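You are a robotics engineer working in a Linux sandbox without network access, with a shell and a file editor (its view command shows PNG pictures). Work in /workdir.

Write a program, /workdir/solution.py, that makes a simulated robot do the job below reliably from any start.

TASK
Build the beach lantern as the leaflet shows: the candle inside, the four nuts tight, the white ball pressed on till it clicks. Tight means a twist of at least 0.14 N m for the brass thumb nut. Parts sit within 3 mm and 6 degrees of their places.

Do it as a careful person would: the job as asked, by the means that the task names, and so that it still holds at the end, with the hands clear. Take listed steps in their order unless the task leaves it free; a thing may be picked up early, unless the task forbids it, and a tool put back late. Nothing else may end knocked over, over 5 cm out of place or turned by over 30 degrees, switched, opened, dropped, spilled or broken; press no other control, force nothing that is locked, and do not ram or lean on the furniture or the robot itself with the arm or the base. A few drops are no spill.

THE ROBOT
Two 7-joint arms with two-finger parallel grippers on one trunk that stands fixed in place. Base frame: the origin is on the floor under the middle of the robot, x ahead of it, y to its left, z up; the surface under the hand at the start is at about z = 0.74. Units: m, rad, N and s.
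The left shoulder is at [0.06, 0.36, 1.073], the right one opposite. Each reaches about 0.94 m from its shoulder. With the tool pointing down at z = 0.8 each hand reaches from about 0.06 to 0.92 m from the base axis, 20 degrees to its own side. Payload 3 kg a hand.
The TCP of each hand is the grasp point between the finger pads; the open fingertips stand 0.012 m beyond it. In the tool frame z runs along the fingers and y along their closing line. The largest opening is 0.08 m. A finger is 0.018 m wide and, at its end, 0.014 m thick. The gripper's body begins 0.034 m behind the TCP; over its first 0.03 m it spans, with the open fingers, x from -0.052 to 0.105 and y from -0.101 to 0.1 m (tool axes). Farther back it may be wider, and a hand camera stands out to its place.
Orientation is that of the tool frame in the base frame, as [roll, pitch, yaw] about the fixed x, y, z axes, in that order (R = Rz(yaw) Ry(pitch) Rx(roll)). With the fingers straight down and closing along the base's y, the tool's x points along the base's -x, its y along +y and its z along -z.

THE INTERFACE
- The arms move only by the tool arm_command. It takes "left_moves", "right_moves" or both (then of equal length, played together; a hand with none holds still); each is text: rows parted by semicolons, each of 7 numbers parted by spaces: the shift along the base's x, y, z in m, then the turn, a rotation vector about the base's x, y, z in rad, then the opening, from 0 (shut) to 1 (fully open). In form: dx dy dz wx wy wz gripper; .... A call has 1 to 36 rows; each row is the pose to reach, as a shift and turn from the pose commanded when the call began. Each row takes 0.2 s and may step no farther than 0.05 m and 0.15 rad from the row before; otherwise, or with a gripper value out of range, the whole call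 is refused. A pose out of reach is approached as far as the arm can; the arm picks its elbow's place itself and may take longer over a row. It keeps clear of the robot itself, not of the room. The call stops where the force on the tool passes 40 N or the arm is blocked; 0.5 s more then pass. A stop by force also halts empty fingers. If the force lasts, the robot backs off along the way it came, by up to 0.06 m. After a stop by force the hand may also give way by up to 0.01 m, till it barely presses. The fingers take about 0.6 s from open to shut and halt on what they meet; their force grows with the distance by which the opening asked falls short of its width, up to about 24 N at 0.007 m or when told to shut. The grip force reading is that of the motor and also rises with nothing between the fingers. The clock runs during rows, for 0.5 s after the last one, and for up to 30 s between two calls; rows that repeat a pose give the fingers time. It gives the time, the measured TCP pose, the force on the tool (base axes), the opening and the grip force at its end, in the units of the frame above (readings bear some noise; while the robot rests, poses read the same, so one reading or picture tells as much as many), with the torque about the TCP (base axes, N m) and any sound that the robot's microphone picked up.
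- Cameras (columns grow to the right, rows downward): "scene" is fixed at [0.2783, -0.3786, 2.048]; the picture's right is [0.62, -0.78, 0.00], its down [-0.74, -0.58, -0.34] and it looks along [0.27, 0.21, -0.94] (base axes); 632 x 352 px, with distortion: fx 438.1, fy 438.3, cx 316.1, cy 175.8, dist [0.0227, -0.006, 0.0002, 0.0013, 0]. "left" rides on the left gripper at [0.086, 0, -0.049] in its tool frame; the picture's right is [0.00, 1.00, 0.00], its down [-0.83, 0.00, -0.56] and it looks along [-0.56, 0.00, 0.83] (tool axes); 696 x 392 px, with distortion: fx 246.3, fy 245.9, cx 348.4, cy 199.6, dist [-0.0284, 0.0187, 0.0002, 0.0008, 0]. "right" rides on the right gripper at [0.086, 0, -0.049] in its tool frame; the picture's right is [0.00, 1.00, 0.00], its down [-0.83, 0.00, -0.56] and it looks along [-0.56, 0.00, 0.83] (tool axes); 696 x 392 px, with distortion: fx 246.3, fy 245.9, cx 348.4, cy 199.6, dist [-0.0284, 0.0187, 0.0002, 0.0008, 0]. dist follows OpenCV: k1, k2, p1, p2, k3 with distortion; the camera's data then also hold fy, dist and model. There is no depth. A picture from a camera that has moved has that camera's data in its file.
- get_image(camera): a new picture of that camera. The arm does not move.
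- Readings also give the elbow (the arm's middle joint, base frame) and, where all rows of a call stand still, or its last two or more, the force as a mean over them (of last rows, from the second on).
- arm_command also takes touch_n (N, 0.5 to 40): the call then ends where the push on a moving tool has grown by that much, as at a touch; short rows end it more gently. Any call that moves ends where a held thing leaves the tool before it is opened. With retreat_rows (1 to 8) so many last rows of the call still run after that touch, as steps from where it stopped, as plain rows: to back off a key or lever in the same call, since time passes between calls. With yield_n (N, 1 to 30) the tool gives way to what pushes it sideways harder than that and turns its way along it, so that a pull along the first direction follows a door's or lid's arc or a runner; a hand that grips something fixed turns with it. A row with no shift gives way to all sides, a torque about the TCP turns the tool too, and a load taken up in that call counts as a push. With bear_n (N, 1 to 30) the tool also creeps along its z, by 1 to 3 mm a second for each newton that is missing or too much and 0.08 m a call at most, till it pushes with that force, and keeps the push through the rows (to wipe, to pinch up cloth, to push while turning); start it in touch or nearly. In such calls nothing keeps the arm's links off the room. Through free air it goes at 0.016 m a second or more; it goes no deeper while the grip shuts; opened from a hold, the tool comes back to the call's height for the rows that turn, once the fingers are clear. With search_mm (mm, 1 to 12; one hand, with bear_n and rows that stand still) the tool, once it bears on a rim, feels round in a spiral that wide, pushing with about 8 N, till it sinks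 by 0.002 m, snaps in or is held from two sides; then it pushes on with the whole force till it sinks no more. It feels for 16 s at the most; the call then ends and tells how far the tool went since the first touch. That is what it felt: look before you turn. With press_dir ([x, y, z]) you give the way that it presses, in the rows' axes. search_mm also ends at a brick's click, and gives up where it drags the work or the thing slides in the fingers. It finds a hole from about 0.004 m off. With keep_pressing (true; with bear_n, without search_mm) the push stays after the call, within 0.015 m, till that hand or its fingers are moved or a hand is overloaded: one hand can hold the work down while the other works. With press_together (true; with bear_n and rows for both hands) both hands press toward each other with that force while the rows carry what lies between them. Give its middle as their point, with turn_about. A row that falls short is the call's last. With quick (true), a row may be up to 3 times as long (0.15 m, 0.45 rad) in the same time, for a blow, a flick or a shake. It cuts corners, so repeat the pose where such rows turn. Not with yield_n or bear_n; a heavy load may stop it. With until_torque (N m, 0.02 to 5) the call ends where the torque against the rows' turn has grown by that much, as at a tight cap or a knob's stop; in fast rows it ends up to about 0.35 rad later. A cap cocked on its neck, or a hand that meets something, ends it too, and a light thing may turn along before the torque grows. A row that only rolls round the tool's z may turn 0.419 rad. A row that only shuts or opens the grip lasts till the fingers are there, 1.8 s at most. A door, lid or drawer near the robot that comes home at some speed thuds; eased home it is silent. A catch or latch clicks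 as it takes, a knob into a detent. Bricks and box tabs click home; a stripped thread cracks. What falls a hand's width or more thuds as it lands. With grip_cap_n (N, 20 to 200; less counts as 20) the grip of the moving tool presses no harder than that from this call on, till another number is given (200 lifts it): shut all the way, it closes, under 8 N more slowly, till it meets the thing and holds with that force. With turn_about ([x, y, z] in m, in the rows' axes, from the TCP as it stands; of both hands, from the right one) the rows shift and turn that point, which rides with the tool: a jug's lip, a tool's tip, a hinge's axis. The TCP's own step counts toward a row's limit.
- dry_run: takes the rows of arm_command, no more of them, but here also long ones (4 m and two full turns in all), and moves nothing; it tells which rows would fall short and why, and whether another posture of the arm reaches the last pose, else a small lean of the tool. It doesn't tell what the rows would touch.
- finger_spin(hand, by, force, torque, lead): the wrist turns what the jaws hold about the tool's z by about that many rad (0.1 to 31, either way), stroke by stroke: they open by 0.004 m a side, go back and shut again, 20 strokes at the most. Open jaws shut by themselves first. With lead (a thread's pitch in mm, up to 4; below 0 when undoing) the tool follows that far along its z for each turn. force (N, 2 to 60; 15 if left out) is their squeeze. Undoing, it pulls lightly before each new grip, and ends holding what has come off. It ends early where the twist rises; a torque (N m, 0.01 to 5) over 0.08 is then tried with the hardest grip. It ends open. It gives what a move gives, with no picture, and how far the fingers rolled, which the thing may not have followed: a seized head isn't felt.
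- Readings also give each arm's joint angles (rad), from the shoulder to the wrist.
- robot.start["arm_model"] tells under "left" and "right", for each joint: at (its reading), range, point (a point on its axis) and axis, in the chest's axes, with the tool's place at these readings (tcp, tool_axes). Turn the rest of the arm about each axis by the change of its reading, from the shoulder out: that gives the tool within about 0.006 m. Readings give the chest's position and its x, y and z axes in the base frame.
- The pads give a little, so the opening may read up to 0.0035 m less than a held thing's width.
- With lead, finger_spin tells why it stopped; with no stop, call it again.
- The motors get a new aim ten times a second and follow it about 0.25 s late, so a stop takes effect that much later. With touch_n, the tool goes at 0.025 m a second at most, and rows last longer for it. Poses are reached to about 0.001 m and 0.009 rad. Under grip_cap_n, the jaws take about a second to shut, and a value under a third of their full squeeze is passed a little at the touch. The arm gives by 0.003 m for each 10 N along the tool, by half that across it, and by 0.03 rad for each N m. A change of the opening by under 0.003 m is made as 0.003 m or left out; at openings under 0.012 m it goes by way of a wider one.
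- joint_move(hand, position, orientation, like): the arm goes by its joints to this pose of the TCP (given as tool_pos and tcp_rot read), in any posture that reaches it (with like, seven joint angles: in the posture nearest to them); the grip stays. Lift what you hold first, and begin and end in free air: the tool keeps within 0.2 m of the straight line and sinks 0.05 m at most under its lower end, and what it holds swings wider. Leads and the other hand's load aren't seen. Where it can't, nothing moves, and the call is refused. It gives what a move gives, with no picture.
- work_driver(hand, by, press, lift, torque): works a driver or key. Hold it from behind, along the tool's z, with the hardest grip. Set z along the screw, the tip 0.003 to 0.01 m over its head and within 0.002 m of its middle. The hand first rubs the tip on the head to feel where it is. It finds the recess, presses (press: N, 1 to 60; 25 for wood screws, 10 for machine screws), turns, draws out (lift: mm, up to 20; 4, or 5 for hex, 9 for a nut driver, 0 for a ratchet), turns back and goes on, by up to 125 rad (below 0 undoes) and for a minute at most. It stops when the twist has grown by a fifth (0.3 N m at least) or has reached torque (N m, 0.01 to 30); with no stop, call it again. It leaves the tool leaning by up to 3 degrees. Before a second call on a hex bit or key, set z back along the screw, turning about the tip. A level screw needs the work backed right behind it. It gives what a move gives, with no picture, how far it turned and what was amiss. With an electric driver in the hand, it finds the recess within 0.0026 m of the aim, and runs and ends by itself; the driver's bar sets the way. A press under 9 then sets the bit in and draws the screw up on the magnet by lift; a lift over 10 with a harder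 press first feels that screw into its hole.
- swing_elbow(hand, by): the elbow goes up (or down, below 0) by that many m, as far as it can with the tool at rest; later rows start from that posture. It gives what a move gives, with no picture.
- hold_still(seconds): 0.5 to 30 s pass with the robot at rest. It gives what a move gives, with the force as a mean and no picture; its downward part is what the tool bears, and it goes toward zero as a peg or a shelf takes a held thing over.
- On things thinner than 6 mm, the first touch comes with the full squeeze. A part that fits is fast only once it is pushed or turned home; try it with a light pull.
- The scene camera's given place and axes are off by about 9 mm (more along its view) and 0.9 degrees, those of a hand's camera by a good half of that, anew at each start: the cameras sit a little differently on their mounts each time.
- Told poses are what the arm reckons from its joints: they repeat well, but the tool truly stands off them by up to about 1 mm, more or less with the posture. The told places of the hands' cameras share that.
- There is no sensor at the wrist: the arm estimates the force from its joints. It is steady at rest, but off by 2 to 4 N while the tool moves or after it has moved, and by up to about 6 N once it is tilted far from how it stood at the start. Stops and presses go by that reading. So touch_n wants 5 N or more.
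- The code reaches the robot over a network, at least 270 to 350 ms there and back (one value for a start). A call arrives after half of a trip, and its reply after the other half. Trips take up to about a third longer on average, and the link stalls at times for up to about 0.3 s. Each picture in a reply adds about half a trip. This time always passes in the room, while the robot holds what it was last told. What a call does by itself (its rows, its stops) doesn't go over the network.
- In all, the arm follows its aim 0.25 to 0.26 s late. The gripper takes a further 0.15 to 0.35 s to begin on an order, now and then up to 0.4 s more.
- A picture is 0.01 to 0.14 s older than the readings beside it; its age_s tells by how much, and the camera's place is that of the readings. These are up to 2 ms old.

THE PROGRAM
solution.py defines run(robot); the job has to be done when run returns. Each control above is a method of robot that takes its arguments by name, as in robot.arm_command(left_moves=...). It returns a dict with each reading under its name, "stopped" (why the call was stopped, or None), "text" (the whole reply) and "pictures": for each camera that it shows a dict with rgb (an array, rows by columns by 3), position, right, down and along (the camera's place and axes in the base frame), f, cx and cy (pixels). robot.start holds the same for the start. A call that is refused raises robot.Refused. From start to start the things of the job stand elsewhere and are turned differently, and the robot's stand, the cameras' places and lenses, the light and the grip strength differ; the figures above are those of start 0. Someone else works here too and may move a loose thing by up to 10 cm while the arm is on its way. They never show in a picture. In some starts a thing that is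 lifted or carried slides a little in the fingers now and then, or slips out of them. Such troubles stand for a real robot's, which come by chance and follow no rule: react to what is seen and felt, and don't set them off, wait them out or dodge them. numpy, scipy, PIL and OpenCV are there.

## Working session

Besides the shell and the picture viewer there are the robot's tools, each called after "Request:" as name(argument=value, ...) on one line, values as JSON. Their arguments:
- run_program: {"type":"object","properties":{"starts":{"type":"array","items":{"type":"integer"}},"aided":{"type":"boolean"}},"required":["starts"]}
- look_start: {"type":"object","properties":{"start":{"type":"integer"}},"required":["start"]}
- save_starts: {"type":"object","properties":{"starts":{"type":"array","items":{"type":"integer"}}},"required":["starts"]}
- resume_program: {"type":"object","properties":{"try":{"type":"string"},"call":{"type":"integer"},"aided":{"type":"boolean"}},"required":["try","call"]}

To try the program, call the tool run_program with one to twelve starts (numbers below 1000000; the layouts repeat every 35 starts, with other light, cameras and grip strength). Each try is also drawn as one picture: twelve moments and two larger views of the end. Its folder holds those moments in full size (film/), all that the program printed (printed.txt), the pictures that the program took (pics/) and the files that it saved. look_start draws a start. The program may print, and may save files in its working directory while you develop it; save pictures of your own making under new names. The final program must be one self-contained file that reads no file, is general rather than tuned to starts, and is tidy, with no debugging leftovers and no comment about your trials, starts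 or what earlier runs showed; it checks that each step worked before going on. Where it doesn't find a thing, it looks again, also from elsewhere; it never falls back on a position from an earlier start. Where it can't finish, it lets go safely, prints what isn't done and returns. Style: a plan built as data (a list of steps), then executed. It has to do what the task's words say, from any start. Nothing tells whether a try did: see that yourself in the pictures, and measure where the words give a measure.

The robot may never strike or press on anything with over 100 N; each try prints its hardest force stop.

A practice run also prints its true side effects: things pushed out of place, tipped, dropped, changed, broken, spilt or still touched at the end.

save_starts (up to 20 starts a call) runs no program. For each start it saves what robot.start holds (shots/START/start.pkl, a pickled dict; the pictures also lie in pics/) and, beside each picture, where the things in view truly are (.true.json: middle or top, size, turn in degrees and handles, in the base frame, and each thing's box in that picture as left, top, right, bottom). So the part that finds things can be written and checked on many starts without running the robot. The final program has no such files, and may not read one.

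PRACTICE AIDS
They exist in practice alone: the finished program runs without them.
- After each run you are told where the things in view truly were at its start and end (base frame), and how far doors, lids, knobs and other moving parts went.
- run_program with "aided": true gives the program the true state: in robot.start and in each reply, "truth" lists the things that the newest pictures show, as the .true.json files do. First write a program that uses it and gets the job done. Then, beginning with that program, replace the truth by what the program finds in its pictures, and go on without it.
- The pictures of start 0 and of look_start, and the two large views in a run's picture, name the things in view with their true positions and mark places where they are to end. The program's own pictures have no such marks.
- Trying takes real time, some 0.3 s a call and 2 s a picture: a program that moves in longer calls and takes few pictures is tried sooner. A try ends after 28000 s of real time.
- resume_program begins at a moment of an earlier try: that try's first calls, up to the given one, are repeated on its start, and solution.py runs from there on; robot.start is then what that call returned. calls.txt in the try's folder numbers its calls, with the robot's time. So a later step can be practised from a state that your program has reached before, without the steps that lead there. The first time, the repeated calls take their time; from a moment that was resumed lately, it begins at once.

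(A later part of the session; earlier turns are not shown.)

```bash
cd /workdir; ls; ls runs | tail -20; cmp solution.py /tmp/final_033.py && echo same; wc -l src/*.py
```

```text
__pycache__
dev
exp
pics
runs
shots
solution.py
src
start0
tools
view
031_start214
031_start215
031_start216
031_start217
031_start218
031_start219
032_start216
033_start215
033_start220
033_start221
033_start222
033_start223
033_start224
033_start225
033_start226
033_start227
033_start228
033_start229
033_start241
state_031_start216
same
   20 src/00_head.py
   75 src/10_geometry.py
  118 src/20_shapes.py
  226 src/25_parts.py
  198 src/30_vision.py
  311 src/35_search.py
  201 src/40_arm.py
  153 src/50_scene.py
  208 src/55_planning.py
  450 src/60_steps.py
   61 src/90_run.py
 2021 total
```

```bash
cd /workdir; cat src/60_steps.py
```

```text
# ---------------------------------------------------------------------------------------------
# The steps
# ---------------------------------------------------------------------------------------------

LOOKOUTS = {"left": ((0.38, 0.05), (0.68, 0.05), (0.68, 0.2), (0.68, 0.35), (0.38, 0.3)),
            "right": ((0.38, -0.17), (0.68, -0.17), (0.72, -0.38), (0.38, -0.38))}
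VARIATIONS = ((0, 0, 0), (0.03, 0.04, 0.25), (-0.03, 0.02, -0.25))                      # ahead, inward, yaw
CIRCUIT = ((0, 0, 0), (-1.4, 0, 0), (0, 0.3, 0.06), (1.4, 0, 0), (0, -0.4, 0.03))       # yaw, tilt, set back
NUDGES = ((0, 0), (0, 0), (0.001, 0), (-0.001, 0), (0, 0.0008), (0, -0.0008))           # along the tool's x and y
HOVER = 0.06
THREAD_START = 0.0025           # a nut that is the right way up stops at least so far above the frame
FREE_THREAD = 36                # how far a nut turns on its rod before it nears the frame
SNUG = 0.15                     # the twist at which running a nut down ends
TIGHT = (0.2, 0.18, 0.2, 0.17, SNUG)    # the twists asked for in turn, as the pads may slip at the hardest
PRESSES = (26, 34, 39)


@dataclass(eq=False)
class Seat:
    """Where a part belongs."""

    kind: Kind
    place: np.ndarray           # in the base's frame
    entry: float                # height of its underside where it first meets the lantern
    guides: tuple               # the kind of part that it has to meet, and how many of the nearest
    proud: float = 0.0018       # how far above its place a light push may leave it
    straight: bool = False      # whether the fingers have to point straight down
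    sight: float = 0.028        # how far above the entry it lets the camera see the guides
    aside: float = 0.0          # how far along the tool's x it is held out of the way for that
    sure: float = 0.42          # the share of its edges that have to show to prove it there
    part: Part = None           # the part that fills it
    refusals: int = 0           # how often a part would not go in

    @property
    def grips(self):
        return [grip for grip in self.kind.grips if not self.straight or grip[2, 2] < -0.999]

    @property
    def depth(self):
        return self.entry - self.place[2, 3]


class Builder:
    """The robot at work on the lantern."""

    def __init__(self, robot):
        self.arms = [Arm(robot, "left"), Arm(robot, "right")]
        self.scene = Scene()
        self.overviews = 0
        self.offered = None     # the seat over which a part was last held

    # Getting about

    def nearer_arm(self, place):
        return min(self.arms, key=lambda arm: apart(pose(arm.shoulder), place))

    def steer(self, arm, goal, floor=None):
        """Goes over all parts to the goal; the arm is untwisted before its elbow goes out toward a wall."""
        def way(end):
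            return clear_way(self.scene, arm, end, floor or self.scene.top() + 0.02) if self.scene.fixtures else [end]

        was_out, goes_out = (arm.side * arm.elbow_y(end) > 0.33 for end in (arm.tool, goal))
        if goes_out and (not was_out or abs(arm.twist_for(goal)) > 0.35) and not arm.held:
            arm.go(*way(arm.gate))
            arm.untwist(goal)
        arm.go(*way(goal))

    def park(self, but=None):
        for arm in self.arms:
            if arm is not but and apart(arm.tool, arm.home) > 0.01:
                self.steer(arm, arm.home)

    def travel(self, arm, goal, floor=None):
        self.park(but=arm)
        self.steer(arm, goal, floor)

    def rise(self, arm):
        """Goes straight up, gently at first, till the hand and its load are above all parts."""
        hang = arm.held.kind.shape.height + 0.012 if arm.held else 0.015
        lift = self.scene.top() + 0.02 + hang - arm.tool[2, 3]
        if lift > 0.002:
            gentle = arm.line(arm.tool, shifted(arm.tool, min(lift, 0.03) * UP), 0.01)
            arm.go(shifted(arm.tool, lift * UP), step=0.03, first=gentle)

    # Looking

    def tour(self, arm, stances):
        """Takes a picture from each of the stances, which are above everything."""
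        if not arm.held:
            arm.opening = FULL_OPENING
        views = []
        for tool in stances:
            self.travel(arm, tool)
            views.append(arm.look())
        return views

    def overview(self):
        """Pictures of the whole table, from other places than the last time."""
        ahead, inward, yaw = VARIATIONS[self.overviews % len(VARIATIONS)]
        self.overviews += 1
        return [view for arm in self.arms for view in self.tour(
            arm, [stance((x + ahead, y - arm.side * inward, 1.05), yaw) for x, y in LOOKOUTS[arm.name]])]

    def circuit(self, arm, place, height, steps=CIRCUIT):
        """Pictures of one place from several sides."""
        centre = arm.vantage(place, height)
        azimuth = arm.azimuth(pose(centre))
        return self.tour(arm, [stance(centre - back * heading(azimuth), azimuth + yaw, tilt) for yaw, tilt, back in steps])

    def survey(self):
        """Calibrates the hand cameras on the blue plates, and finds the fixtures and the parts."""
        views = self.overview()
        for arm in self.arms:
            arm.wood = unit(np.median([view.wood for view in views if view.arm is arm], axis=0))
        plates = [(kind, likeliest(views, kind, ((0.3, 1.0), (-0.6, 0.36)))) for kind in (BASE, FRAME)]
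        for arm in reversed(self.arms):
            views += self.circuit(arm, plates[0][1], 0.93)
        if calibrate(views, plates).share < 0.7:
            raise Trouble("the pictures don't agree with each other")
        self.scene.furnish(views)
        self.scene.identify(views)
        self.scene.add_racks()

    def get_clear(self):
        """Lifts both hands off whatever they were at, as far as they will go."""
        for arm in self.arms:
            if arm.held and not arm.holds():
                self.let_go(arm)
            with contextlib.suppress(Trouble):
                self.rise(arm)

    def look_again(self):
        """Gets the hands clear and finds everything anew."""
        self.get_clear()
        if self.scene.fixtures:
            self.scene.identify(self.overview(), self.in_hand())

    def in_hand(self):
        return [arm.held for arm in self.arms if arm.held]

    def loose(self, kind):
        parts = self.scene.of_kind(kind)
        if not parts:
            raise Trouble(f"no {kind.name} is to be seen")
        return parts

    def confirm(self, views, part):
        """Corrects a loose part's place from close by."""
        bodies = self.scene.bodies(without=part)
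        place, fit = refine(views, part.kind, part.place, (0.004, 0.004, *part.play), (8, 5, 3, 2, 1.5), bodies)
        if fit.shares[-1] < (0.4 if len(views) == 1 else 0.3):
            raise Trouble(f"the {part.kind.name} is not where it was")
        if not part.stands and clearance(part.kind, place) < 0.004:
            place = resting(part.kind, place, views[-1].camera[:3, 3] - place[:3, 3])
        part.place = place

    def check_hold(self, arm):
        """Measures how the part sits in the fingers; gives the picture."""
        if not arm.holds():
            raise Trouble(f"the {arm.held.kind.name} is not in the fingers")
        view = arm.look()
        arm.held.place = view.held.place = refine_held(view, arm.held.kind, arm.held.place)
        if arm.held.kind is NUT:
            if bore_darkness([view], view.tool @ arm.held.place) < 0.35:
                self.give_back(arm, "the nut sits askew in the fingers")
            if shows_countersink(view, view.tool @ arm.held.place):
                self.give_back(arm, "the nut is upside down", overturn=True)
        return view

    def sight_seat(self, view, seat):
        """Corrects the lantern's place from a picture, and gives the seat's by its guides."""
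        scene = self.scene
        scene.find_lantern([view], [np.eye(4)], [scene.origin @ upright(0, 0, 0, yaw) @ inverse(scene.origin)
                                                 for yaw in (-0.14, -0.07, 0.07, 0.14)])
        place = scene.origin @ seat.place
        kind, count = (seat.kind, 1) if seat.part else seat.guides
        guides = sorted((part for part in scene.lantern if part.kind is kind), key=lambda part: apart(part.place, place))
        change, _ = refine_together([view], guides[:count], place, (0.001, 0.001, 0.01 if count > 1 else FIXED),
                                    (3, 2, 1.5), scene.lantern)
        return change @ place

    # Handling loose parts

    def pick(self, transfer):
        arm, part = transfer.arm, transfer.part
        arm.opening = part.kind.opening
        self.travel(arm, shifted(part.settled @ transfer.grip, HOVER * UP))
        views = []
        for height in (0.02, 0):
            views.append(arm.look())
            self.confirm(views, part)
            tool = part.settled @ transfer.grip
            if arm.feel(shifted(tool, height * UP)):
                self.scene.failed.append(tool)
                raise Trouble(f"the hand met something on its way to the {part.kind.name}")
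        arm.set_fingers(0)
        self.scene.loose.remove(part)
        arm.held, arm.source = Part(part.kind, inverse(transfer.grip)), tool
        if not arm.holds():
            self.scene.failed.append(tool)
            raise Trouble(f"the fingers missed the {part.kind.name}")

    def let_go(self, arm):
        arm.set_fingers(arm.held.kind.opening)
        arm.held = None

    def set_down(self, arm, tool):
        """Lowers the held part at about the tool pose till it is borne, and leaves it there."""
        self.travel(arm, shifted(tool, 0.035 * UP), TABLE + 0.035)
        arm.feel(shifted(tool, -0.004 * UP), step=0.002)
        part = Part(arm.held.kind, resting(arm.held.kind, tool @ arm.held.place))
        self.scene.loose.append(part)
        self.let_go(arm)
        self.rise(arm)
        return part

    def put_back(self):
        for arm in self.arms:
            if arm.held:
                self.set_down(arm, arm.source)

    def give_back(self, arm, trouble, overturn=False):
        """Puts back a part that won't do as it is held, perhaps to be turned over, and ends the try."""
        self.rise(arm)
        if overturn:
            arm.held.place = overturned(arm.held.kind, arm.held.place)
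        self.put_back()
        raise Trouble(trouble)

    def move(self, part, spots):
        """Stands a part in one of the spots on the table."""
        goals = [way for spot in spots for way in ways_round(part.kind, spot)]
        transfer = best_transfer(self.scene, self.arms, [part], part.kind.grips, goals)
        if not part.kind.turns and (transfer is None or transfer.cost > 4):
            transfer = best_transfer(self.scene, self.arms, [part], cramped_grips(part.kind), goals)
        if transfer is None:
            raise Trouble(f"the {part.kind.name} can't be reached")
        self.pick(transfer)
        self.rise(transfer.arm)
        part = self.set_down(transfer.arm, transfer.goal @ transfer.grip)
        self.confirm([transfer.arm.look()], part)
        return part

    def inspect(self, part):
        """Finds a toppled part anew from close by; what it leant on may be gone."""
        x, y, _ = part.middle
        views = self.circuit(self.nearer_arm(part.place), pose(part.middle), self.scene.top() + 0.05)
        places = find(views, part.kind, 2, ((x - 0.09, x + 0.09), (y - 0.09, y + 0.09)), self.scene.screens(without=part))
        places = [place for place in places if np.linalg.norm(Part(part.kind, place).middle - part.middle) < 0.03]
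        if not places:
            raise Trouble(f"the {part.kind.name} is not where it was")
        part.place = as_before(part.kind, places[0], [part])

    def stand_up(self, part):
        self.inspect(part)
        if not part.stands:
            transfer = best_righting(self.scene, self.arms, part)
            if transfer is None:
                raise Trouble(f"the toppled {part.kind.name} can't be reached")
            arm, leave = transfer.arm, transfer.goal @ transfer.grip
            part.place = transfer.part.place
            self.pick(replace(transfer, part=part))
            self.rise(arm)
            along = upright(*leave[:2, 3], arm.tool[2, 3], arm.azimuth(leave) - arm.azimuth(arm.tool))
            self.travel(arm, along @ pose(rotation=untilted(arm.tool)[:3, :3]))
            self.set_down(arm, leave)
            self.look_again()

    def fetch(self, seat):
        """Picks up a part for the seat, unless a hand has one; gives the arm and the part's way round."""
        scene = self.scene
        for _ in range(6):
            place = scene.origin @ seat.place
            goals = ways_round(seat.kind, place)
            for arm in self.arms:
                if arm.held:
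                    judge = Judge(scene, arm.held)
                    cost, k = min((judge.rate(arm, goal @ inverse(arm.held.place)), k) for k, goal in enumerate(goals))
                    if cost < np.inf and (not seat.straight or arm.held.place[2, 2] < -0.998):
                        return arm, inverse(place) @ goals[k]
                    self.put_back()
                    self.look_again()
            parts = self.loose(seat.kind)
            transfer = best_transfer(scene, self.arms, [part for part in parts if part.stands], seat.grips, goals)
            if transfer:
                self.pick(transfer)
                self.rise(transfer.arm)
                return transfer.arm, inverse(place) @ transfer.goal
            if parts[0].stands:
                self.move(parts[0], free_spots(scene, parts[0]))
            else:
                self.stand_up(parts[0])
        raise Trouble(f"no grip on the {seat.kind.name} suits its place")

    # Working on the lantern

    def line_up(self, arm, seat, way, nudge):
        """Brings the held part to just above its entry; gives the tool pose that would seat it."""
        place = self.scene.origin @ seat.place
        seated = place @ way @ inverse(arm.held.place) @ pose((seat.aside, 0, 0))
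        self.travel(arm, shifted(seated, (self.scene.top() + seat.sight + 0.002 - place[2, 3]) * UP))
        self.offered = seat
        for height, aside in ((seat.sight, seat.aside), (0.006, 0)):
            place = self.sight_seat(self.check_hold(arm), seat)
            seated = arm.aim(place @ way) @ pose((nudge[0] + aside, nudge[1], 0))
            if arm.feel(shifted(seated, (seat.depth + height) * UP)):
                raise Trouble(f"the {seat.kind.name} met something above its place")
        arm.look()
        return arm.aim(place @ way) @ pose((*nudge, 0))

    def offer(self, seat):
        """Lowers a part into the seat as far as a light push takes it; gives the arm that holds it."""
        arm, way = self.fetch(seat)
        for attempt, nudge in enumerate(NUDGES):
            seated = self.line_up(arm, seat, way, nudge)
            if not arm.feel(shifted(seated, (seat.depth - 0.006) * UP), step=0.0015):
                arm.feel(shifted(seated, -0.006 * UP), step=0.003, force=10)
            # A long part that keeps stopping just short has slid in the fingers.
            if arm.look().tool[2, 3] - seated[2, 3] < seat.proud + 0.005 * (attempt > 1 and seat.depth > 0.05):
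                return arm
            arm.go(shifted(arm.tool, (seated[2, 3] + seat.depth + 0.02 - arm.tool[2, 3]) * UP), step=0.008)
        seat.refusals += 1
        trouble = f"the {seat.kind.name} won't go in"
        if not seat.kind.turns:
            self.give_back(arm, trouble, overturn=seat.kind is NUT and seat.refusals % 2 == 0)
        raise Trouble(trouble)

    def accept(self, views, seat):
        """Counts the seat's part to the lantern, if the views show it there."""
        if self.scene.shows_filled(views, seat):
            seat.part = Part(seat.kind, self.scene.origin @ seat.place)
            self.scene.lantern.append(seat.part)

    def is_filled(self, seat):
        """Whether the seat has its part; looks, if the part has gone missing over it."""
        if not seat.part and self.offered is seat and self.scene.missing(seat.kind, self.in_hand()):
            place = self.scene.origin @ seat.place
            self.accept(self.circuit(self.nearer_arm(place), place, self.scene.top() + 0.07, CIRCUIT[::2]), seat)
        return seat.part is not None

    def leave(self, arm, seat):
        """Takes the open hand off a part, and checks that the part has stayed in its seat."""
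        arm.go(shifted(arm.tool, 0.012 * UP), step=0.006)
        views = [arm.look()]
        self.rise(arm)
        self.accept(views + [arm.look()], seat)
        if not seat.part:
            raise Trouble(f"the {seat.kind.name} does not show in its place")

    def hover(self, seat, height, opening):
        """Brings the handier hand straight down to a height over the origin of a seat's part."""
        judge = Judge(self.scene, seat.part)
        cost, arm, tool = min(((judge.rate(arm, tool), arm, tool) for arm in self.arms for tool in
                               (stance(seat.part.place[:3, 3] + height * UP, yaw) for yaw in np.arange(24) * np.pi / 12)),
                              key=lambda option: option[0])
        if cost == np.inf:
            raise Trouble(f"the {seat.kind.name} can't be reached")
        arm.opening = FULL_OPENING / 2
        self.travel(arm, shifted(tool, 0.04 * UP))
        for above in (0.02, 0):
            place = self.sight_seat(arm.look(), seat)
            arm.opening = arm.opening if above else opening
            if arm.feel(pose(place[:3, 3] + (height + above) * UP, tool[:3, :3])):
                raise Trouble(f"the hand met something on its way to the {seat.kind.name}")
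        return arm

    def turn_nut(self, arm, seat, angle, torque):
        """Spins a nut as Arm.spin does, and follows the lantern, which the hand may drag along."""
        nut = (self.scene.origin @ seat.place)[:3, 3]
        result = arm.spin(angle, torque, nut[2] + NUT_GRIP)
        view = arm.look()
        before = self.scene.origin
        guesses = [upright(*view.tool[:2, 3], 0, yaw) @ pose((*-nut[:2], 0)) for yaw in np.arange(0.16, -1.2, -0.08)]
        self.scene.find_lantern([view], guesses[1:4], guesses[:1] + guesses[4:])
        if abs(yaw_of(self.scene.origin @ inverse(before))) > 0.5:
            raise Trouble("the lantern turns with the nut")
        return result

    # The steps of the plan

    def place_base(self):
        """Brings the base to where both hands reach all of it; looks anew after that if parts were hidden."""
        scene = self.scene
        if self.in_hand():
            self.put_back()
            self.look_again()
        for looks_left in (2, 1, 0):
            base = self.loose(BASE)[0]
            site, in_the_way = building_site(scene, base)
            for part in in_the_way:
                self.move(part, free_spots(scene, part, site))
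            if base.askew or apart(site, base.place) > 0.001:
                base = self.move(base, [site])
            if not looks_left or not any(map(scene.missing, KINDS)):
                return scene.begin_lantern(base)
            self.look_again()

    def insert(self, seat):
        if not self.is_filled(seat):
            arm = self.offer(seat)
            self.let_go(arm)
            self.leave(arm, seat)

    def screw_on(self, seat):
        """Runs a nut down its rod till it is snug on the frame."""
        if self.is_filled(seat):
            return
        arm = self.offer(seat)
        if (inverse(self.scene.origin) @ arm.tool @ arm.held.place)[2, 3] < seat.place[2, 3] + THREAD_START:
            self.give_back(arm, "the nut slides past its thread, so it is upside down", overturn=True)
        arm.held = None
        remaining = FREE_THREAD
        for _ in range(12):
            went, tight = self.turn_nut(arm, seat, np.clip(remaining, 2.4, 18), SNUG)
            remaining -= went
            if tight and remaining < FREE_THREAD / 3:
                break
        self.leave(arm, seat)

    def tighten(self, seat):
        """Takes a fresh grip on a nut and turns it by short strokes till it stands a hard twist."""
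        arm = self.hover(seat, NUT_GRIP, NUT.opening)
        for torque in TIGHT * 4:
            angle, enough = (0.4, 0.35) if torque > SNUG else (2, 0.5)
            went, tight = self.turn_nut(arm, seat, angle, torque)
            if tight and went < enough:
                return self.rise(arm)
        raise Trouble("the nut does not grow tight")

    def press_home(self, seat):
        """Presses on the ball with the shut fingertips till it clicks."""
        def clicked():
            return any("snap" in arm.heard for arm in self.arms)

        if not clicked():
            arm = self.hover(seat, seat.kind.shape.height + 0.024, 0)
            for force in PRESSES:
                if not clicked():
                    arm.feel(shifted(arm.tool, -0.03 * UP), step=0.0015, force=force)
            self.rise(arm)
        if not clicked():
            raise Trouble("no click was heard")

    def withdraw(self):
        """Puts back whatever a hand holds, and takes the hands away."""
        self.get_clear()
        self.put_back()
        self.park()
```

```bash
cd /workdir; cat src/55_planning.py src/90_run.py src/50_scene.py
```

```text
# ---------------------------------------------------------------------------------------------
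# Choosing grips, places and ways
# ---------------------------------------------------------------------------------------------

HAND_BODY, WRIST_BODY = Clutter(fixed_together(HAND)), Clutter(fixed_together(WRIST))


def headroom(body, frame):
    return carry(frame, body.points)[:, 2].min() - TABLE


class Judge:
    """Rates tool poses for taking or leaving one part: lower is better, infinite won't do."""

    def __init__(self, scene, part):
        self.clutter = Clutter(scene.bodies(without=part))
        self.fingers = Clutter(fixed_together(finger_solids(part.kind.opening)))
        self.wall = scene.bounds[1][0]
        self.known = {}

    def rate(self, arm, tool):
        key = (arm, (tool.round(4) + 0.0).tobytes())
            elbow_room = arm.elbow_y(tool) - self.wall
            self.known[key] = arm.strain(tool) + (30 * max(0, 0.17 - elbow_room) if elbow_room > 0.125 else np.inf)
            if self.known[key] < np.inf:
                self.known[key] += self.crowding(arm, tool)

    def crowding(self, arm, tool):
        cost = 1000 * max(0, 0.0005 - headroom(self.fingers, tool))
        for body, frame, weight, ample in ((HAND_BODY, tool, 20, 0.02), (WRIST_BODY, arm.posture(tool).wrist, 80, 0.03)):
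            room = min(self.clutter.room(body, frame), headroom(body, frame))
            if room < 0.004:
                return np.inf
            cost += weight * max(0, ample - room)
        finger_room = self.clutter.room(self.fingers, shifted(tool, 0.003 * UP), 0.012)
        return np.inf if finger_room < 0.002 else cost + 40 * (0.012 - finger_room)


@dataclass
class Transfer:
    """Which arm takes which part by which grip, and the pose in which it leaves it."""

    cost: float
    arm: Arm
    part: Part
    grip: np.ndarray
    goal: np.ndarray


def leverage(kind, grip):
    """How far from the part's middle a grip holds it; a shift aside counts extra."""
    return np.linalg.norm(grip[:3, 3] - kind.shape.height / 2 * UP) + 0.25 * np.linalg.norm(grip[:2, 3])


def best_transfer(scene, arms, parts, grips, goals):
    """The easiest way to bring one of the parts, by one of the grips, into one of the poses, or None."""
    best = Transfer(np.inf, None, None, None, None)
    for part in parts:
        judge = Judge(scene, part)
        least = min(leverage(part.kind, grip) for grip in grips)
        takes = [(arm.strain(part.settled @ grip), arm, grip) for arm in arms for grip in grips]
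        for strain, arm, grip in sorted(takes, key=lambda take: take[0]):
            if strain >= best.cost:
                break
            tool = part.settled @ grip
            cost = judge.rate(arm, tool) + 40 * (leverage(part.kind, grip) - least) + scene.misgiving(tool)
            for goal in goals if cost < best.cost else []:
                total = cost + judge.rate(arm, goal @ grip) + 0.1 * abs(arm.wrist_turn(goal @ grip) - arm.wrist_turn(tool))
                if total < best.cost:
                    best = Transfer(total, arm, part, grip, goal)
    return best if best.arm else None


def toppled_grips(part):
    """Ways to take a toppled part by its waist: a cost, the part, the tool's tilt and pose,
    and the sense in which the tool has to tilt to raise the part's top."""
    kind = part.kind
    ends = [part.place] + [overturned(kind, part.place)] * (kind is POST)
    askews = (0,) if kind is POST else np.arange(12) * np.pi / 6 if lean_of(part.place) > 2.8 else (0, 0.25, -0.25)
    for place, askew, sense, tilt in itertools.product(ends, askews, (1, -1), TILTS):
        waist = carry(place, kind.waist * UP)
        take = stance(waist, np.arctan2(*place[1::-1, 2]) + askew + (sense < 0) * np.pi, tilt)
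        take = take @ pose(min(0, (waist[2] - TABLE - lowest_grip(tilt)) / np.cos(tilt)) * UP)
        if Clutter(part.bodies()).room(HAND_BODY, take) > 0.004:
            yield 3 * abs(askew) * np.sin(lean_of(place)), Part(kind, place), tilt, take, sense


def best_righting(scene, arms, part):
    """The best way to tip a toppled part so far that it drops onto its foot, or None.

    Failing that, it is laid on its side somewhere else. The elbow strays as the hand swings,
    so that is done well away from the wall.
    """
    kind, judge = part.kind, Judge(scene, part)
    body = Clutter(fixed_together(kind.shape.solids))
    spots = free_spots(scene, part, inward=0.4)
    takes = [(cost + judge.rate(arm, take) + scene.misgiving(take), arm, held, tilt, take, sense)
             for cost, held, tilt, take, sense in toppled_grips(part) for arm in arms]
    leans = [(7 * lean, lean) for lean in np.arange(0, kind.steady + 0.01, 0.1)]
    leans += [(20 + 4 * abs(lean - QUARTER), lean) for lean in (QUARTER, 1.75, 1.9)]
    best = Transfer(np.inf, None, None, None, None)
    for cost, arm, held, tilt, take, sense in sorted(takes, key=lambda option: option[0]):
        grip = inverse(held.place) @ take
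        for penalty, lean in leans if cost < best.cost else ():
            swung = tilt + sense * (lean_of(held.place) - lean)
            leave = resting(kind, stance((0, 0, 0), 0, swung) @ inverse(grip)) @ grip
            drop = max(0, lowest_grip(swung) + TABLE - leave[2, 3], 0.006 - headroom(HAND_BODY, leave))
            least = cost + penalty + 150 * drop + 2.5 * np.linalg.norm(leave[:2, 2])
            for spot, yaw in itertools.product(spots, np.arange(12) * np.pi / 6) if drop < 0.012 else ():
                if least < best.cost:
                    tool = upright(*spot[:2, 3], drop, yaw) @ leave
                    total = (cost + penalty + 150 * drop + judge.rate(arm, tool)
                             + 40 * max(0, 0.27 - arm.elbow_y(tool) + judge.wall))
                    if total < best.cost and judge.clutter.room(body, tool @ inverse(grip)) > 0.02:
                        best = Transfer(total, arm, held, grip, tool @ inverse(grip))
    return best if best.arm else None


def free_spots(scene, part, site=None, inward=0.16):
    """A few places on the table, not far off and so far from the wall, with room all round for a small part."""
    (front, _), (right, left) = scene.bounds
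    points = grid(TABLE, (max(front + 0.08, 0.38), 0.74), (right + inward, left - 0.1), 0.02).reshape(-1, 3)
    points = points[np.hypot(points[:, 0] - 0.06, np.abs(points[:, 1]) - 0.36) > 0.4]
    reach = np.linalg.norm(part.kind.shape.wire[:, :2], axis=1).max()
    bodies = scene.bodies(without=part) + ([] if site is None else Part(BASE, site).bodies())
    others = np.vstack([carry(place, solid.wire) for solid, place in bodies])
    tall = others[:, 2] > TABLE + 0.04
    room, hand_room = (cKDTree(some[:, :2]).query(points[:, :2])[0] for some in (others, others[tall]))
    cost = (np.linalg.norm(points - part.place[:3, 3], axis=1)
            + 8 * np.maximum(0, 0.05 + reach - room) + 4 * np.maximum(0, 0.12 - hand_room))
    spots = []
    for k in np.argsort(cost):
        spot = pose(points[k])
        if len(spots) < 6 and room[k] > max(reach + 0.025, 0.065) and all(apart(spot, other) > 0.05 for other in spots):
            spots.append(spot)
    return spots


def building_site(scene, base):
    """The best pose for the base, and the small parts that have to be moved out of its way."""
    small = [part for part in scene.loose + scene.unseen if part.kind.turns == 0]
    heavy = Clutter(scene.fixtures + [body for part in scene.loose + scene.unseen if part not in [base, *small]
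                                      for body in part.bodies()])
    plate = BASE.shape.solids[0]
    footprint = Clutter(fixed_together([plate]))
    radii = np.array([part.kind.shape.wire[:, 0].max() for part in small])
    centres = np.array([part.place[:3, 3] for part in small]) + 0.01 * UP

    def gaps(place):
        return plate.distance(carry(inverse(place), centres)) - radii

    front = scene.bounds[0][0]
    here = level(base.place)
    stuck = (gaps(here) < 0.02) | [part in scene.unseen for part in small]
    others = [upright(*point, yaw) for point in grid(TABLE, (0.44, 0.64), (-0.1, 0.06), 0.01).reshape(-1, 3)
              for yaw in yaw_of(here) + np.arange(-3, 3) * QUARTER / 6]
    sites = []
    for place in others if base.askew else [here] + others:
        rods = carry(place, square(0.047, 0))
        reach = np.hypot(rods[:, 0] - 0.06, np.abs(rods[:, 1]) + 0.36).max()
        if reach < 0.75 and np.abs(rods[:, 1]).max() < 0.15 and rods[:, 0].min() > front + 0.05:
            room = heavy.room(footprint, place, 0.06)
            if room > (0.012 if place is not here else -np.inf):
                sites.append((10 * max(0, reach - 0.7) + 20 * (0.06 - room) + 0.3 * (place is not here)
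                              + 3 * np.linalg.norm(place[:2, 3] - (0.52, -0.02))
                              + np.interp(gaps(place), (0.03, 0.06), (0.7, 0)) @ (1 + 5 * stuck), place))
    if not sites:
        raise Trouble("there is no room to build in")
    _, site = min(sites, key=lambda option: option[0])
    return site, [part for part, near in zip(small, (gaps(site) < 0.03) & ~stuck) if near]


def clear_way(scene, arm, goal, floor):
    """Waypoints up, across and down to the goal, with all that the hand holds above the floor."""
    held = arm.held.bodies() if arm.held else []
    hand = Clutter(fixed_together(HAND + finger_solids(arm.opening)) + held)
    clutter = Clutter(scene.bodies())

    def room(tool):
        return min(clutter.room(hand, tool), clutter.room(WRIST_BODY, arm.posture(tool).wrist))

    def drawn_back(tool, back):
        back = np.clip(apart(tool, pose(arm.shoulder)) - 0.42, 0, back)
        return shifted(untilted(tool), -back * heading(arm.azimuth(tool)))

    def ways(first, last):
        """The straight one, and those with the hand upright, and drawn back, while it turns."""
        yield [first, last]
        for back in (0, 0.08, 0.16):
            yield [first, drawn_back(first, back), drawn_back(last, back), last]

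    ends = arm.tool, goal
    hang = max(end[2, 3] - carry(end, hand.points)[:, 2].min() for end in ends)
    lowest = max(floor + hang, min(end[2, 3] for end in ends))
    for margin in (0.02, 0.008, 0.003):
        for height in np.arange(lowest, 1.12, 0.02):
            tops = [shifted(end, max(0, height - end[2, 3]) * UP) for end in ends]
            needed = min(margin, *(0.8 * room(top) for top in tops))
            reach = max(0.715, *(arm.posture(top).reach + 0.005 for top in tops))
            for way in ways(*tops) if needed > min(margin, 0.009) - 1e-6 else ():
                poses = [p for a, b in zip(way, way[1:]) for p in arm.line(a, b, 0.02)]
                if all(p.calm and 0.25 < p.reach < reach for p in map(arm.posture, poses)) and all(room(p) >= needed for p in poses):
                    return way + [goal]
    raise Trouble(f"there is no clear way for the {arm.name} hand")


# ---------------------------------------------------------------------------------------------
# The plan, in the leaflet's order
# ---------------------------------------------------------------------------------------------

TRIES = 12


def plan():
    """The steps, each with what it does in words, its action and the action's arguments."""
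    cup = Seat(CUP, pose(0.017 * UP), BASE_TOP, (BASE, 1))
    candle = Seat(CANDLE, pose(0.0185 * UP), 0.035, (CUP, 1))
    posts = [Seat(POST, upright(*rod, 0.016, (k + 2) * QUARTER), ROD_TOP, (ROD, 1), sure=0.6)
             for k, rod in enumerate(RODS)]
    panes = [Seat(PANE, upright(0, 0, BASE_TOP, k * QUARTER) @ pose((0, 0.047, 0)), 0.12, (POST, 2), sure=0.58)
             for k in range(4)]
    frame = Seat(FRAME, pose(0.12 * UP), ROD_TOP, (ROD, 4), sight=0.04, aside=-0.026)
    nuts = [Seat(NUT, pose((*RODS[k], 0.13)), ROD_TOP, (ROD, 1), proud=0.0066, straight=True, sight=0.018)
            for k in (0, 2, 1, 3)]
    hood = Seat(HOOD, pose(0.123 * UP), 0.13, (FRAME, 1))
    ball = Seat(BALL, pose(0.1686 * UP), 0.179, (HOOD, 1), proud=0.005, straight=True)
    return [
        ("look over the table", Builder.survey),
        ("bring the base within reach", Builder.place_base),
        ("set the cup into the base", Builder.insert, cup),
        ("stand the candle in the cup", Builder.insert, candle),
        *[(f"slide post {k} over its rod", Builder.insert, post) for k, post in enumerate(posts, 1)],
        *[(f"slide pane {k} into its grooves", Builder.insert, pane) for k, pane in enumerate(panes, 1)],
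        ("lay the top frame on", Builder.insert, frame),
        *[(f"screw nut {k} on", Builder.screw_on, nut) for k, nut in enumerate(nuts, 1)],
        *[(f"tighten nut {k}", Builder.tighten, nut) for k, nut in enumerate(nuts, 1)],
        ("set the hood into the frame", Builder.insert, hood),
        ("set the ball on the hood's pin", Builder.insert, ball),
        ("press the ball till it clicks", Builder.press_home, ball),
        ("take the hands away", Builder.withdraw),
    ]


def carry_out(robot, builder, name, action, *arguments):
    """Does a step, looking anew before each further try; tells whether it got done."""
    for attempt in range(TRIES):
        try:
            if attempt:
                builder.look_again()
            action(builder, *arguments)
            return True
        except (Trouble, robot.Refused) as trouble:
            print(f"Could not {name}: {trouble}.")
    return False


def run(robot):
    builder = Builder(robot)
    steps = plan()
    for k, step in enumerate(steps):
        if not carry_out(robot, builder, *step):
            carry_out(robot, builder, *steps[-1])
            print("Not done: " + "; ".join(name for name, *_ in steps[k:-1] or steps[-1:]) + ".")
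            return
    print("The lantern is built.")


# ---------------------------------------------------------------------------------------------
# What stands where, and how much room that leaves
# ---------------------------------------------------------------------------------------------

class Clutter:
    """Bodies, each a solid with its pose, made ready for clearance checks."""

    def __init__(self, bodies):
        self.bodies = [(solid, inverse(place)) for solid, place in bodies]
        wires = [carry(place, solid.wire) for solid, place in bodies]
        self.boxes = np.array([(wire.min(axis=0), wire.max(axis=0)) for wire in wires])
        self.points = np.vstack(wires)

    def room(self, other, frame, most=0.03):
        """The gap between these bodies and the others, which are placed at the frame."""
        return min(self.gap_to(carry(frame, other.points), most),
                   other.gap_to(carry(inverse(frame), self.points), most))

    def gap_to(self, points, most):
        points = points[((points > self.boxes.min(axis=(0, 1)) - most) & (points < self.boxes.max(axis=(0, 1)) + most)).all(axis=1)]
        if len(points):
            near = ((self.boxes[:, 0] - most < points.max(axis=0)) & (self.boxes[:, 1] + most > points.min(axis=0))).all(axis=1)
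            for k in np.flatnonzero(near):
                solid, into = self.bodies[k]
                most = min(most, solid.distance(carry(into, points)).min())
        return most


def fixed_together(solids):
    return [(solid, np.eye(4)) for solid in solids]


def as_before(kind, place, earlier):
    """A nut's ends look alike, so it is taken to point the way that it did when it was last there."""
    for part in earlier if kind is NUT else ():
        if part.kind is NUT and apart(part.place, place) < 0.04 and part.place[:3, 2] @ place[:3, 2] < -0.5:
            return overturned(NUT, place)
    return place


class Scene:
    """The lantern so far, base first, and the loose parts and the fixtures, as last seen."""

    def __init__(self):
        self.lantern, self.loose, self.fixtures = [], [], []
        self.unseen = []        # parts that no longer show, and may only be hidden
        self.bounds = None
        self.failed = []        # tool poses from which a part could not be taken

    def furnish(self, views):
        """Finds the table's edges, the leaflet and the walls."""
        front, right, left = table_bounds(views)
        leaflet = find_leaflet(views)
        back = leaflet[0, 3] + 0.2
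        self.bounds = (front, back - 0.01), (right, left)
        self.fixtures = Part(LEAFLET, leaflet).bodies() + fixed_together(
            [box((front, back), (right - 0.1, right - 0.005), (TABLE, 1.3)),
             box((back, back + 0.1), (right, left), (TABLE, 1.3))])
        strip = find_strip(views, leaflet)
        if strip is not None:
            self.fixtures += Part(STRIP, strip).bodies()

    def add_racks(self):
        """Takes the racks to lie under the rows of posts and panes."""
        for kind, half_width, overhang, height in ((POST, 0.018, 0.03, 0.01), (PANE, 0.057, 0.03, 0.02)):
            row = np.array([part.place[:2, 3] for part in self.of_kind(kind)])
            if len(row) > 1:
                along = np.linalg.svd(row - row.mean(axis=0))[2][0]
                self.fixtures.append((slab(np.ptp(row @ along) / 2 + overhang, half_width, 0, height),
                                      upright(*row.mean(axis=0), TABLE, np.arctan2(along[1], along[0]))))

    def identify(self, views, held=()):
        """Finds the lantern and the loose parts afresh; each hides its place from those after it."""
        if self.lantern:
            self.find_lantern(views, [np.eye(4)], self.lantern_guesses(views))
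        earlier, self.loose = self.loose + self.unseen, []
        for kind in KINDS:
            missing = self.missing(kind, held)
            for place in find(views, kind, missing, self.bounds, self.screens()) if missing else []:
                if not self.on_lantern(place):
                    self.loose.append(Part(kind, as_before(kind, place, earlier)))
        self.unseen = [part for part in earlier if self.missing(part.kind, held)
                       and all(apart(part.place, other.place) > 0.02 for other in self.of_kind(part.kind))]

    def screens(self, without=None):
        """The leaflet and the parts that may hide others."""
        parts = self.lantern + [part for part in self.loose if part is not without and part.kind is not FRAME]
        return self.fixtures[:1] + [body for part in parts for body in part.bodies()]

    def missing(self, kind, held=()):
        return kind.count - sum(part.kind is kind for part in [*self.lantern, *self.loose, *held])

    def on_lantern(self, place):
        return bool(self.lantern) and np.abs((inverse(self.origin) @ place)[:2, 3]).max() < 0.06

    def lantern_guesses(self, views):
        """Moves that would bring the lantern's uppermost blue plate to where such a plate shows."""
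        plate = [part for part in self.lantern if part.kind.tint == "blue"][-1]
        for _, place in candidates(views, replace(plate.kind, rest=plate.place[2, 3] - TABLE), self.bounds)[:3]:
            yield from (way @ inverse(level(plate.place)) for way in ways_round(plate.kind, place))

    def find_lantern(self, views, likely, unlikely):
        """Corrects the lantern's place, starting from guesses at how it has been moved."""
        def attempt(change):
            parts = [Part(part.kind, change @ part.place) for part in self.lantern]
            near = sorted(views, key=lambda view: apart(view.camera, parts[0].place))[:4]
            correction, fit = refine_together(near, [part for part in parts if part.kind is not PANE], parts[0].place,
                                              (0.005, 0.005, 0.06), (8, 5, 3, 2, 1.5), parts)
            return fit.share - 0.02 * abs(yaw_of(change)), correction @ change

        results = [attempt(change) for change in likely]
        if max(share for share, _ in results) < 0.62:
            results += [attempt(change) for change in unlikely]
        share, change = max(results, key=lambda pair: pair[0])
        if share < 0.42:
            raise Trouble("the lantern is not to be seen")
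        self.move_lantern(change)

    def shows_filled(self, views, seat):
        """Whether the views show a part in the seat."""
        _, fit = refine(views, seat.kind, self.origin @ seat.place, (0.001, 0.001, 0.001, FIXED, FIXED, FIXED),
                        (3, 2, 1.5), [body for part in self.lantern if part is not seat.part for body in part.bodies()])
        return fit.share > seat.sure

    def begin_lantern(self, base):
        self.loose.remove(base)
        base.place = upright(*base.place[:2, 3], TABLE, yaw_of(base.place))
        self.lantern = [base] + [Part(ROD, base.place @ upright(*rod, 0)) for rod in RODS]

    def move_lantern(self, change):
        for part in self.lantern:
            part.place = change @ part.place

    @property
    def origin(self):
        """The frame in which the seats are given."""
        return self.lantern[0].place

    def of_kind(self, kind):
        return [part for part in self.loose if part.kind is kind]

    def top(self):
        """The height of the tallest part."""
        return max([TABLE + ROD_TOP] + [part.place[2, 3] + part.kind.shape.height for part in self.lantern])

    def bodies(self, without=None):
        return self.fixtures + [body for part in self.lantern + self.loose if part is not without for body in part.bodies()]

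    def misgiving(self, tool):
        """How often a part could not be taken from about this pose."""
        return sum(apart(tool, other) < 0.015 and np.abs(tool - other).max() < 0.4 for other in self.failed)
```

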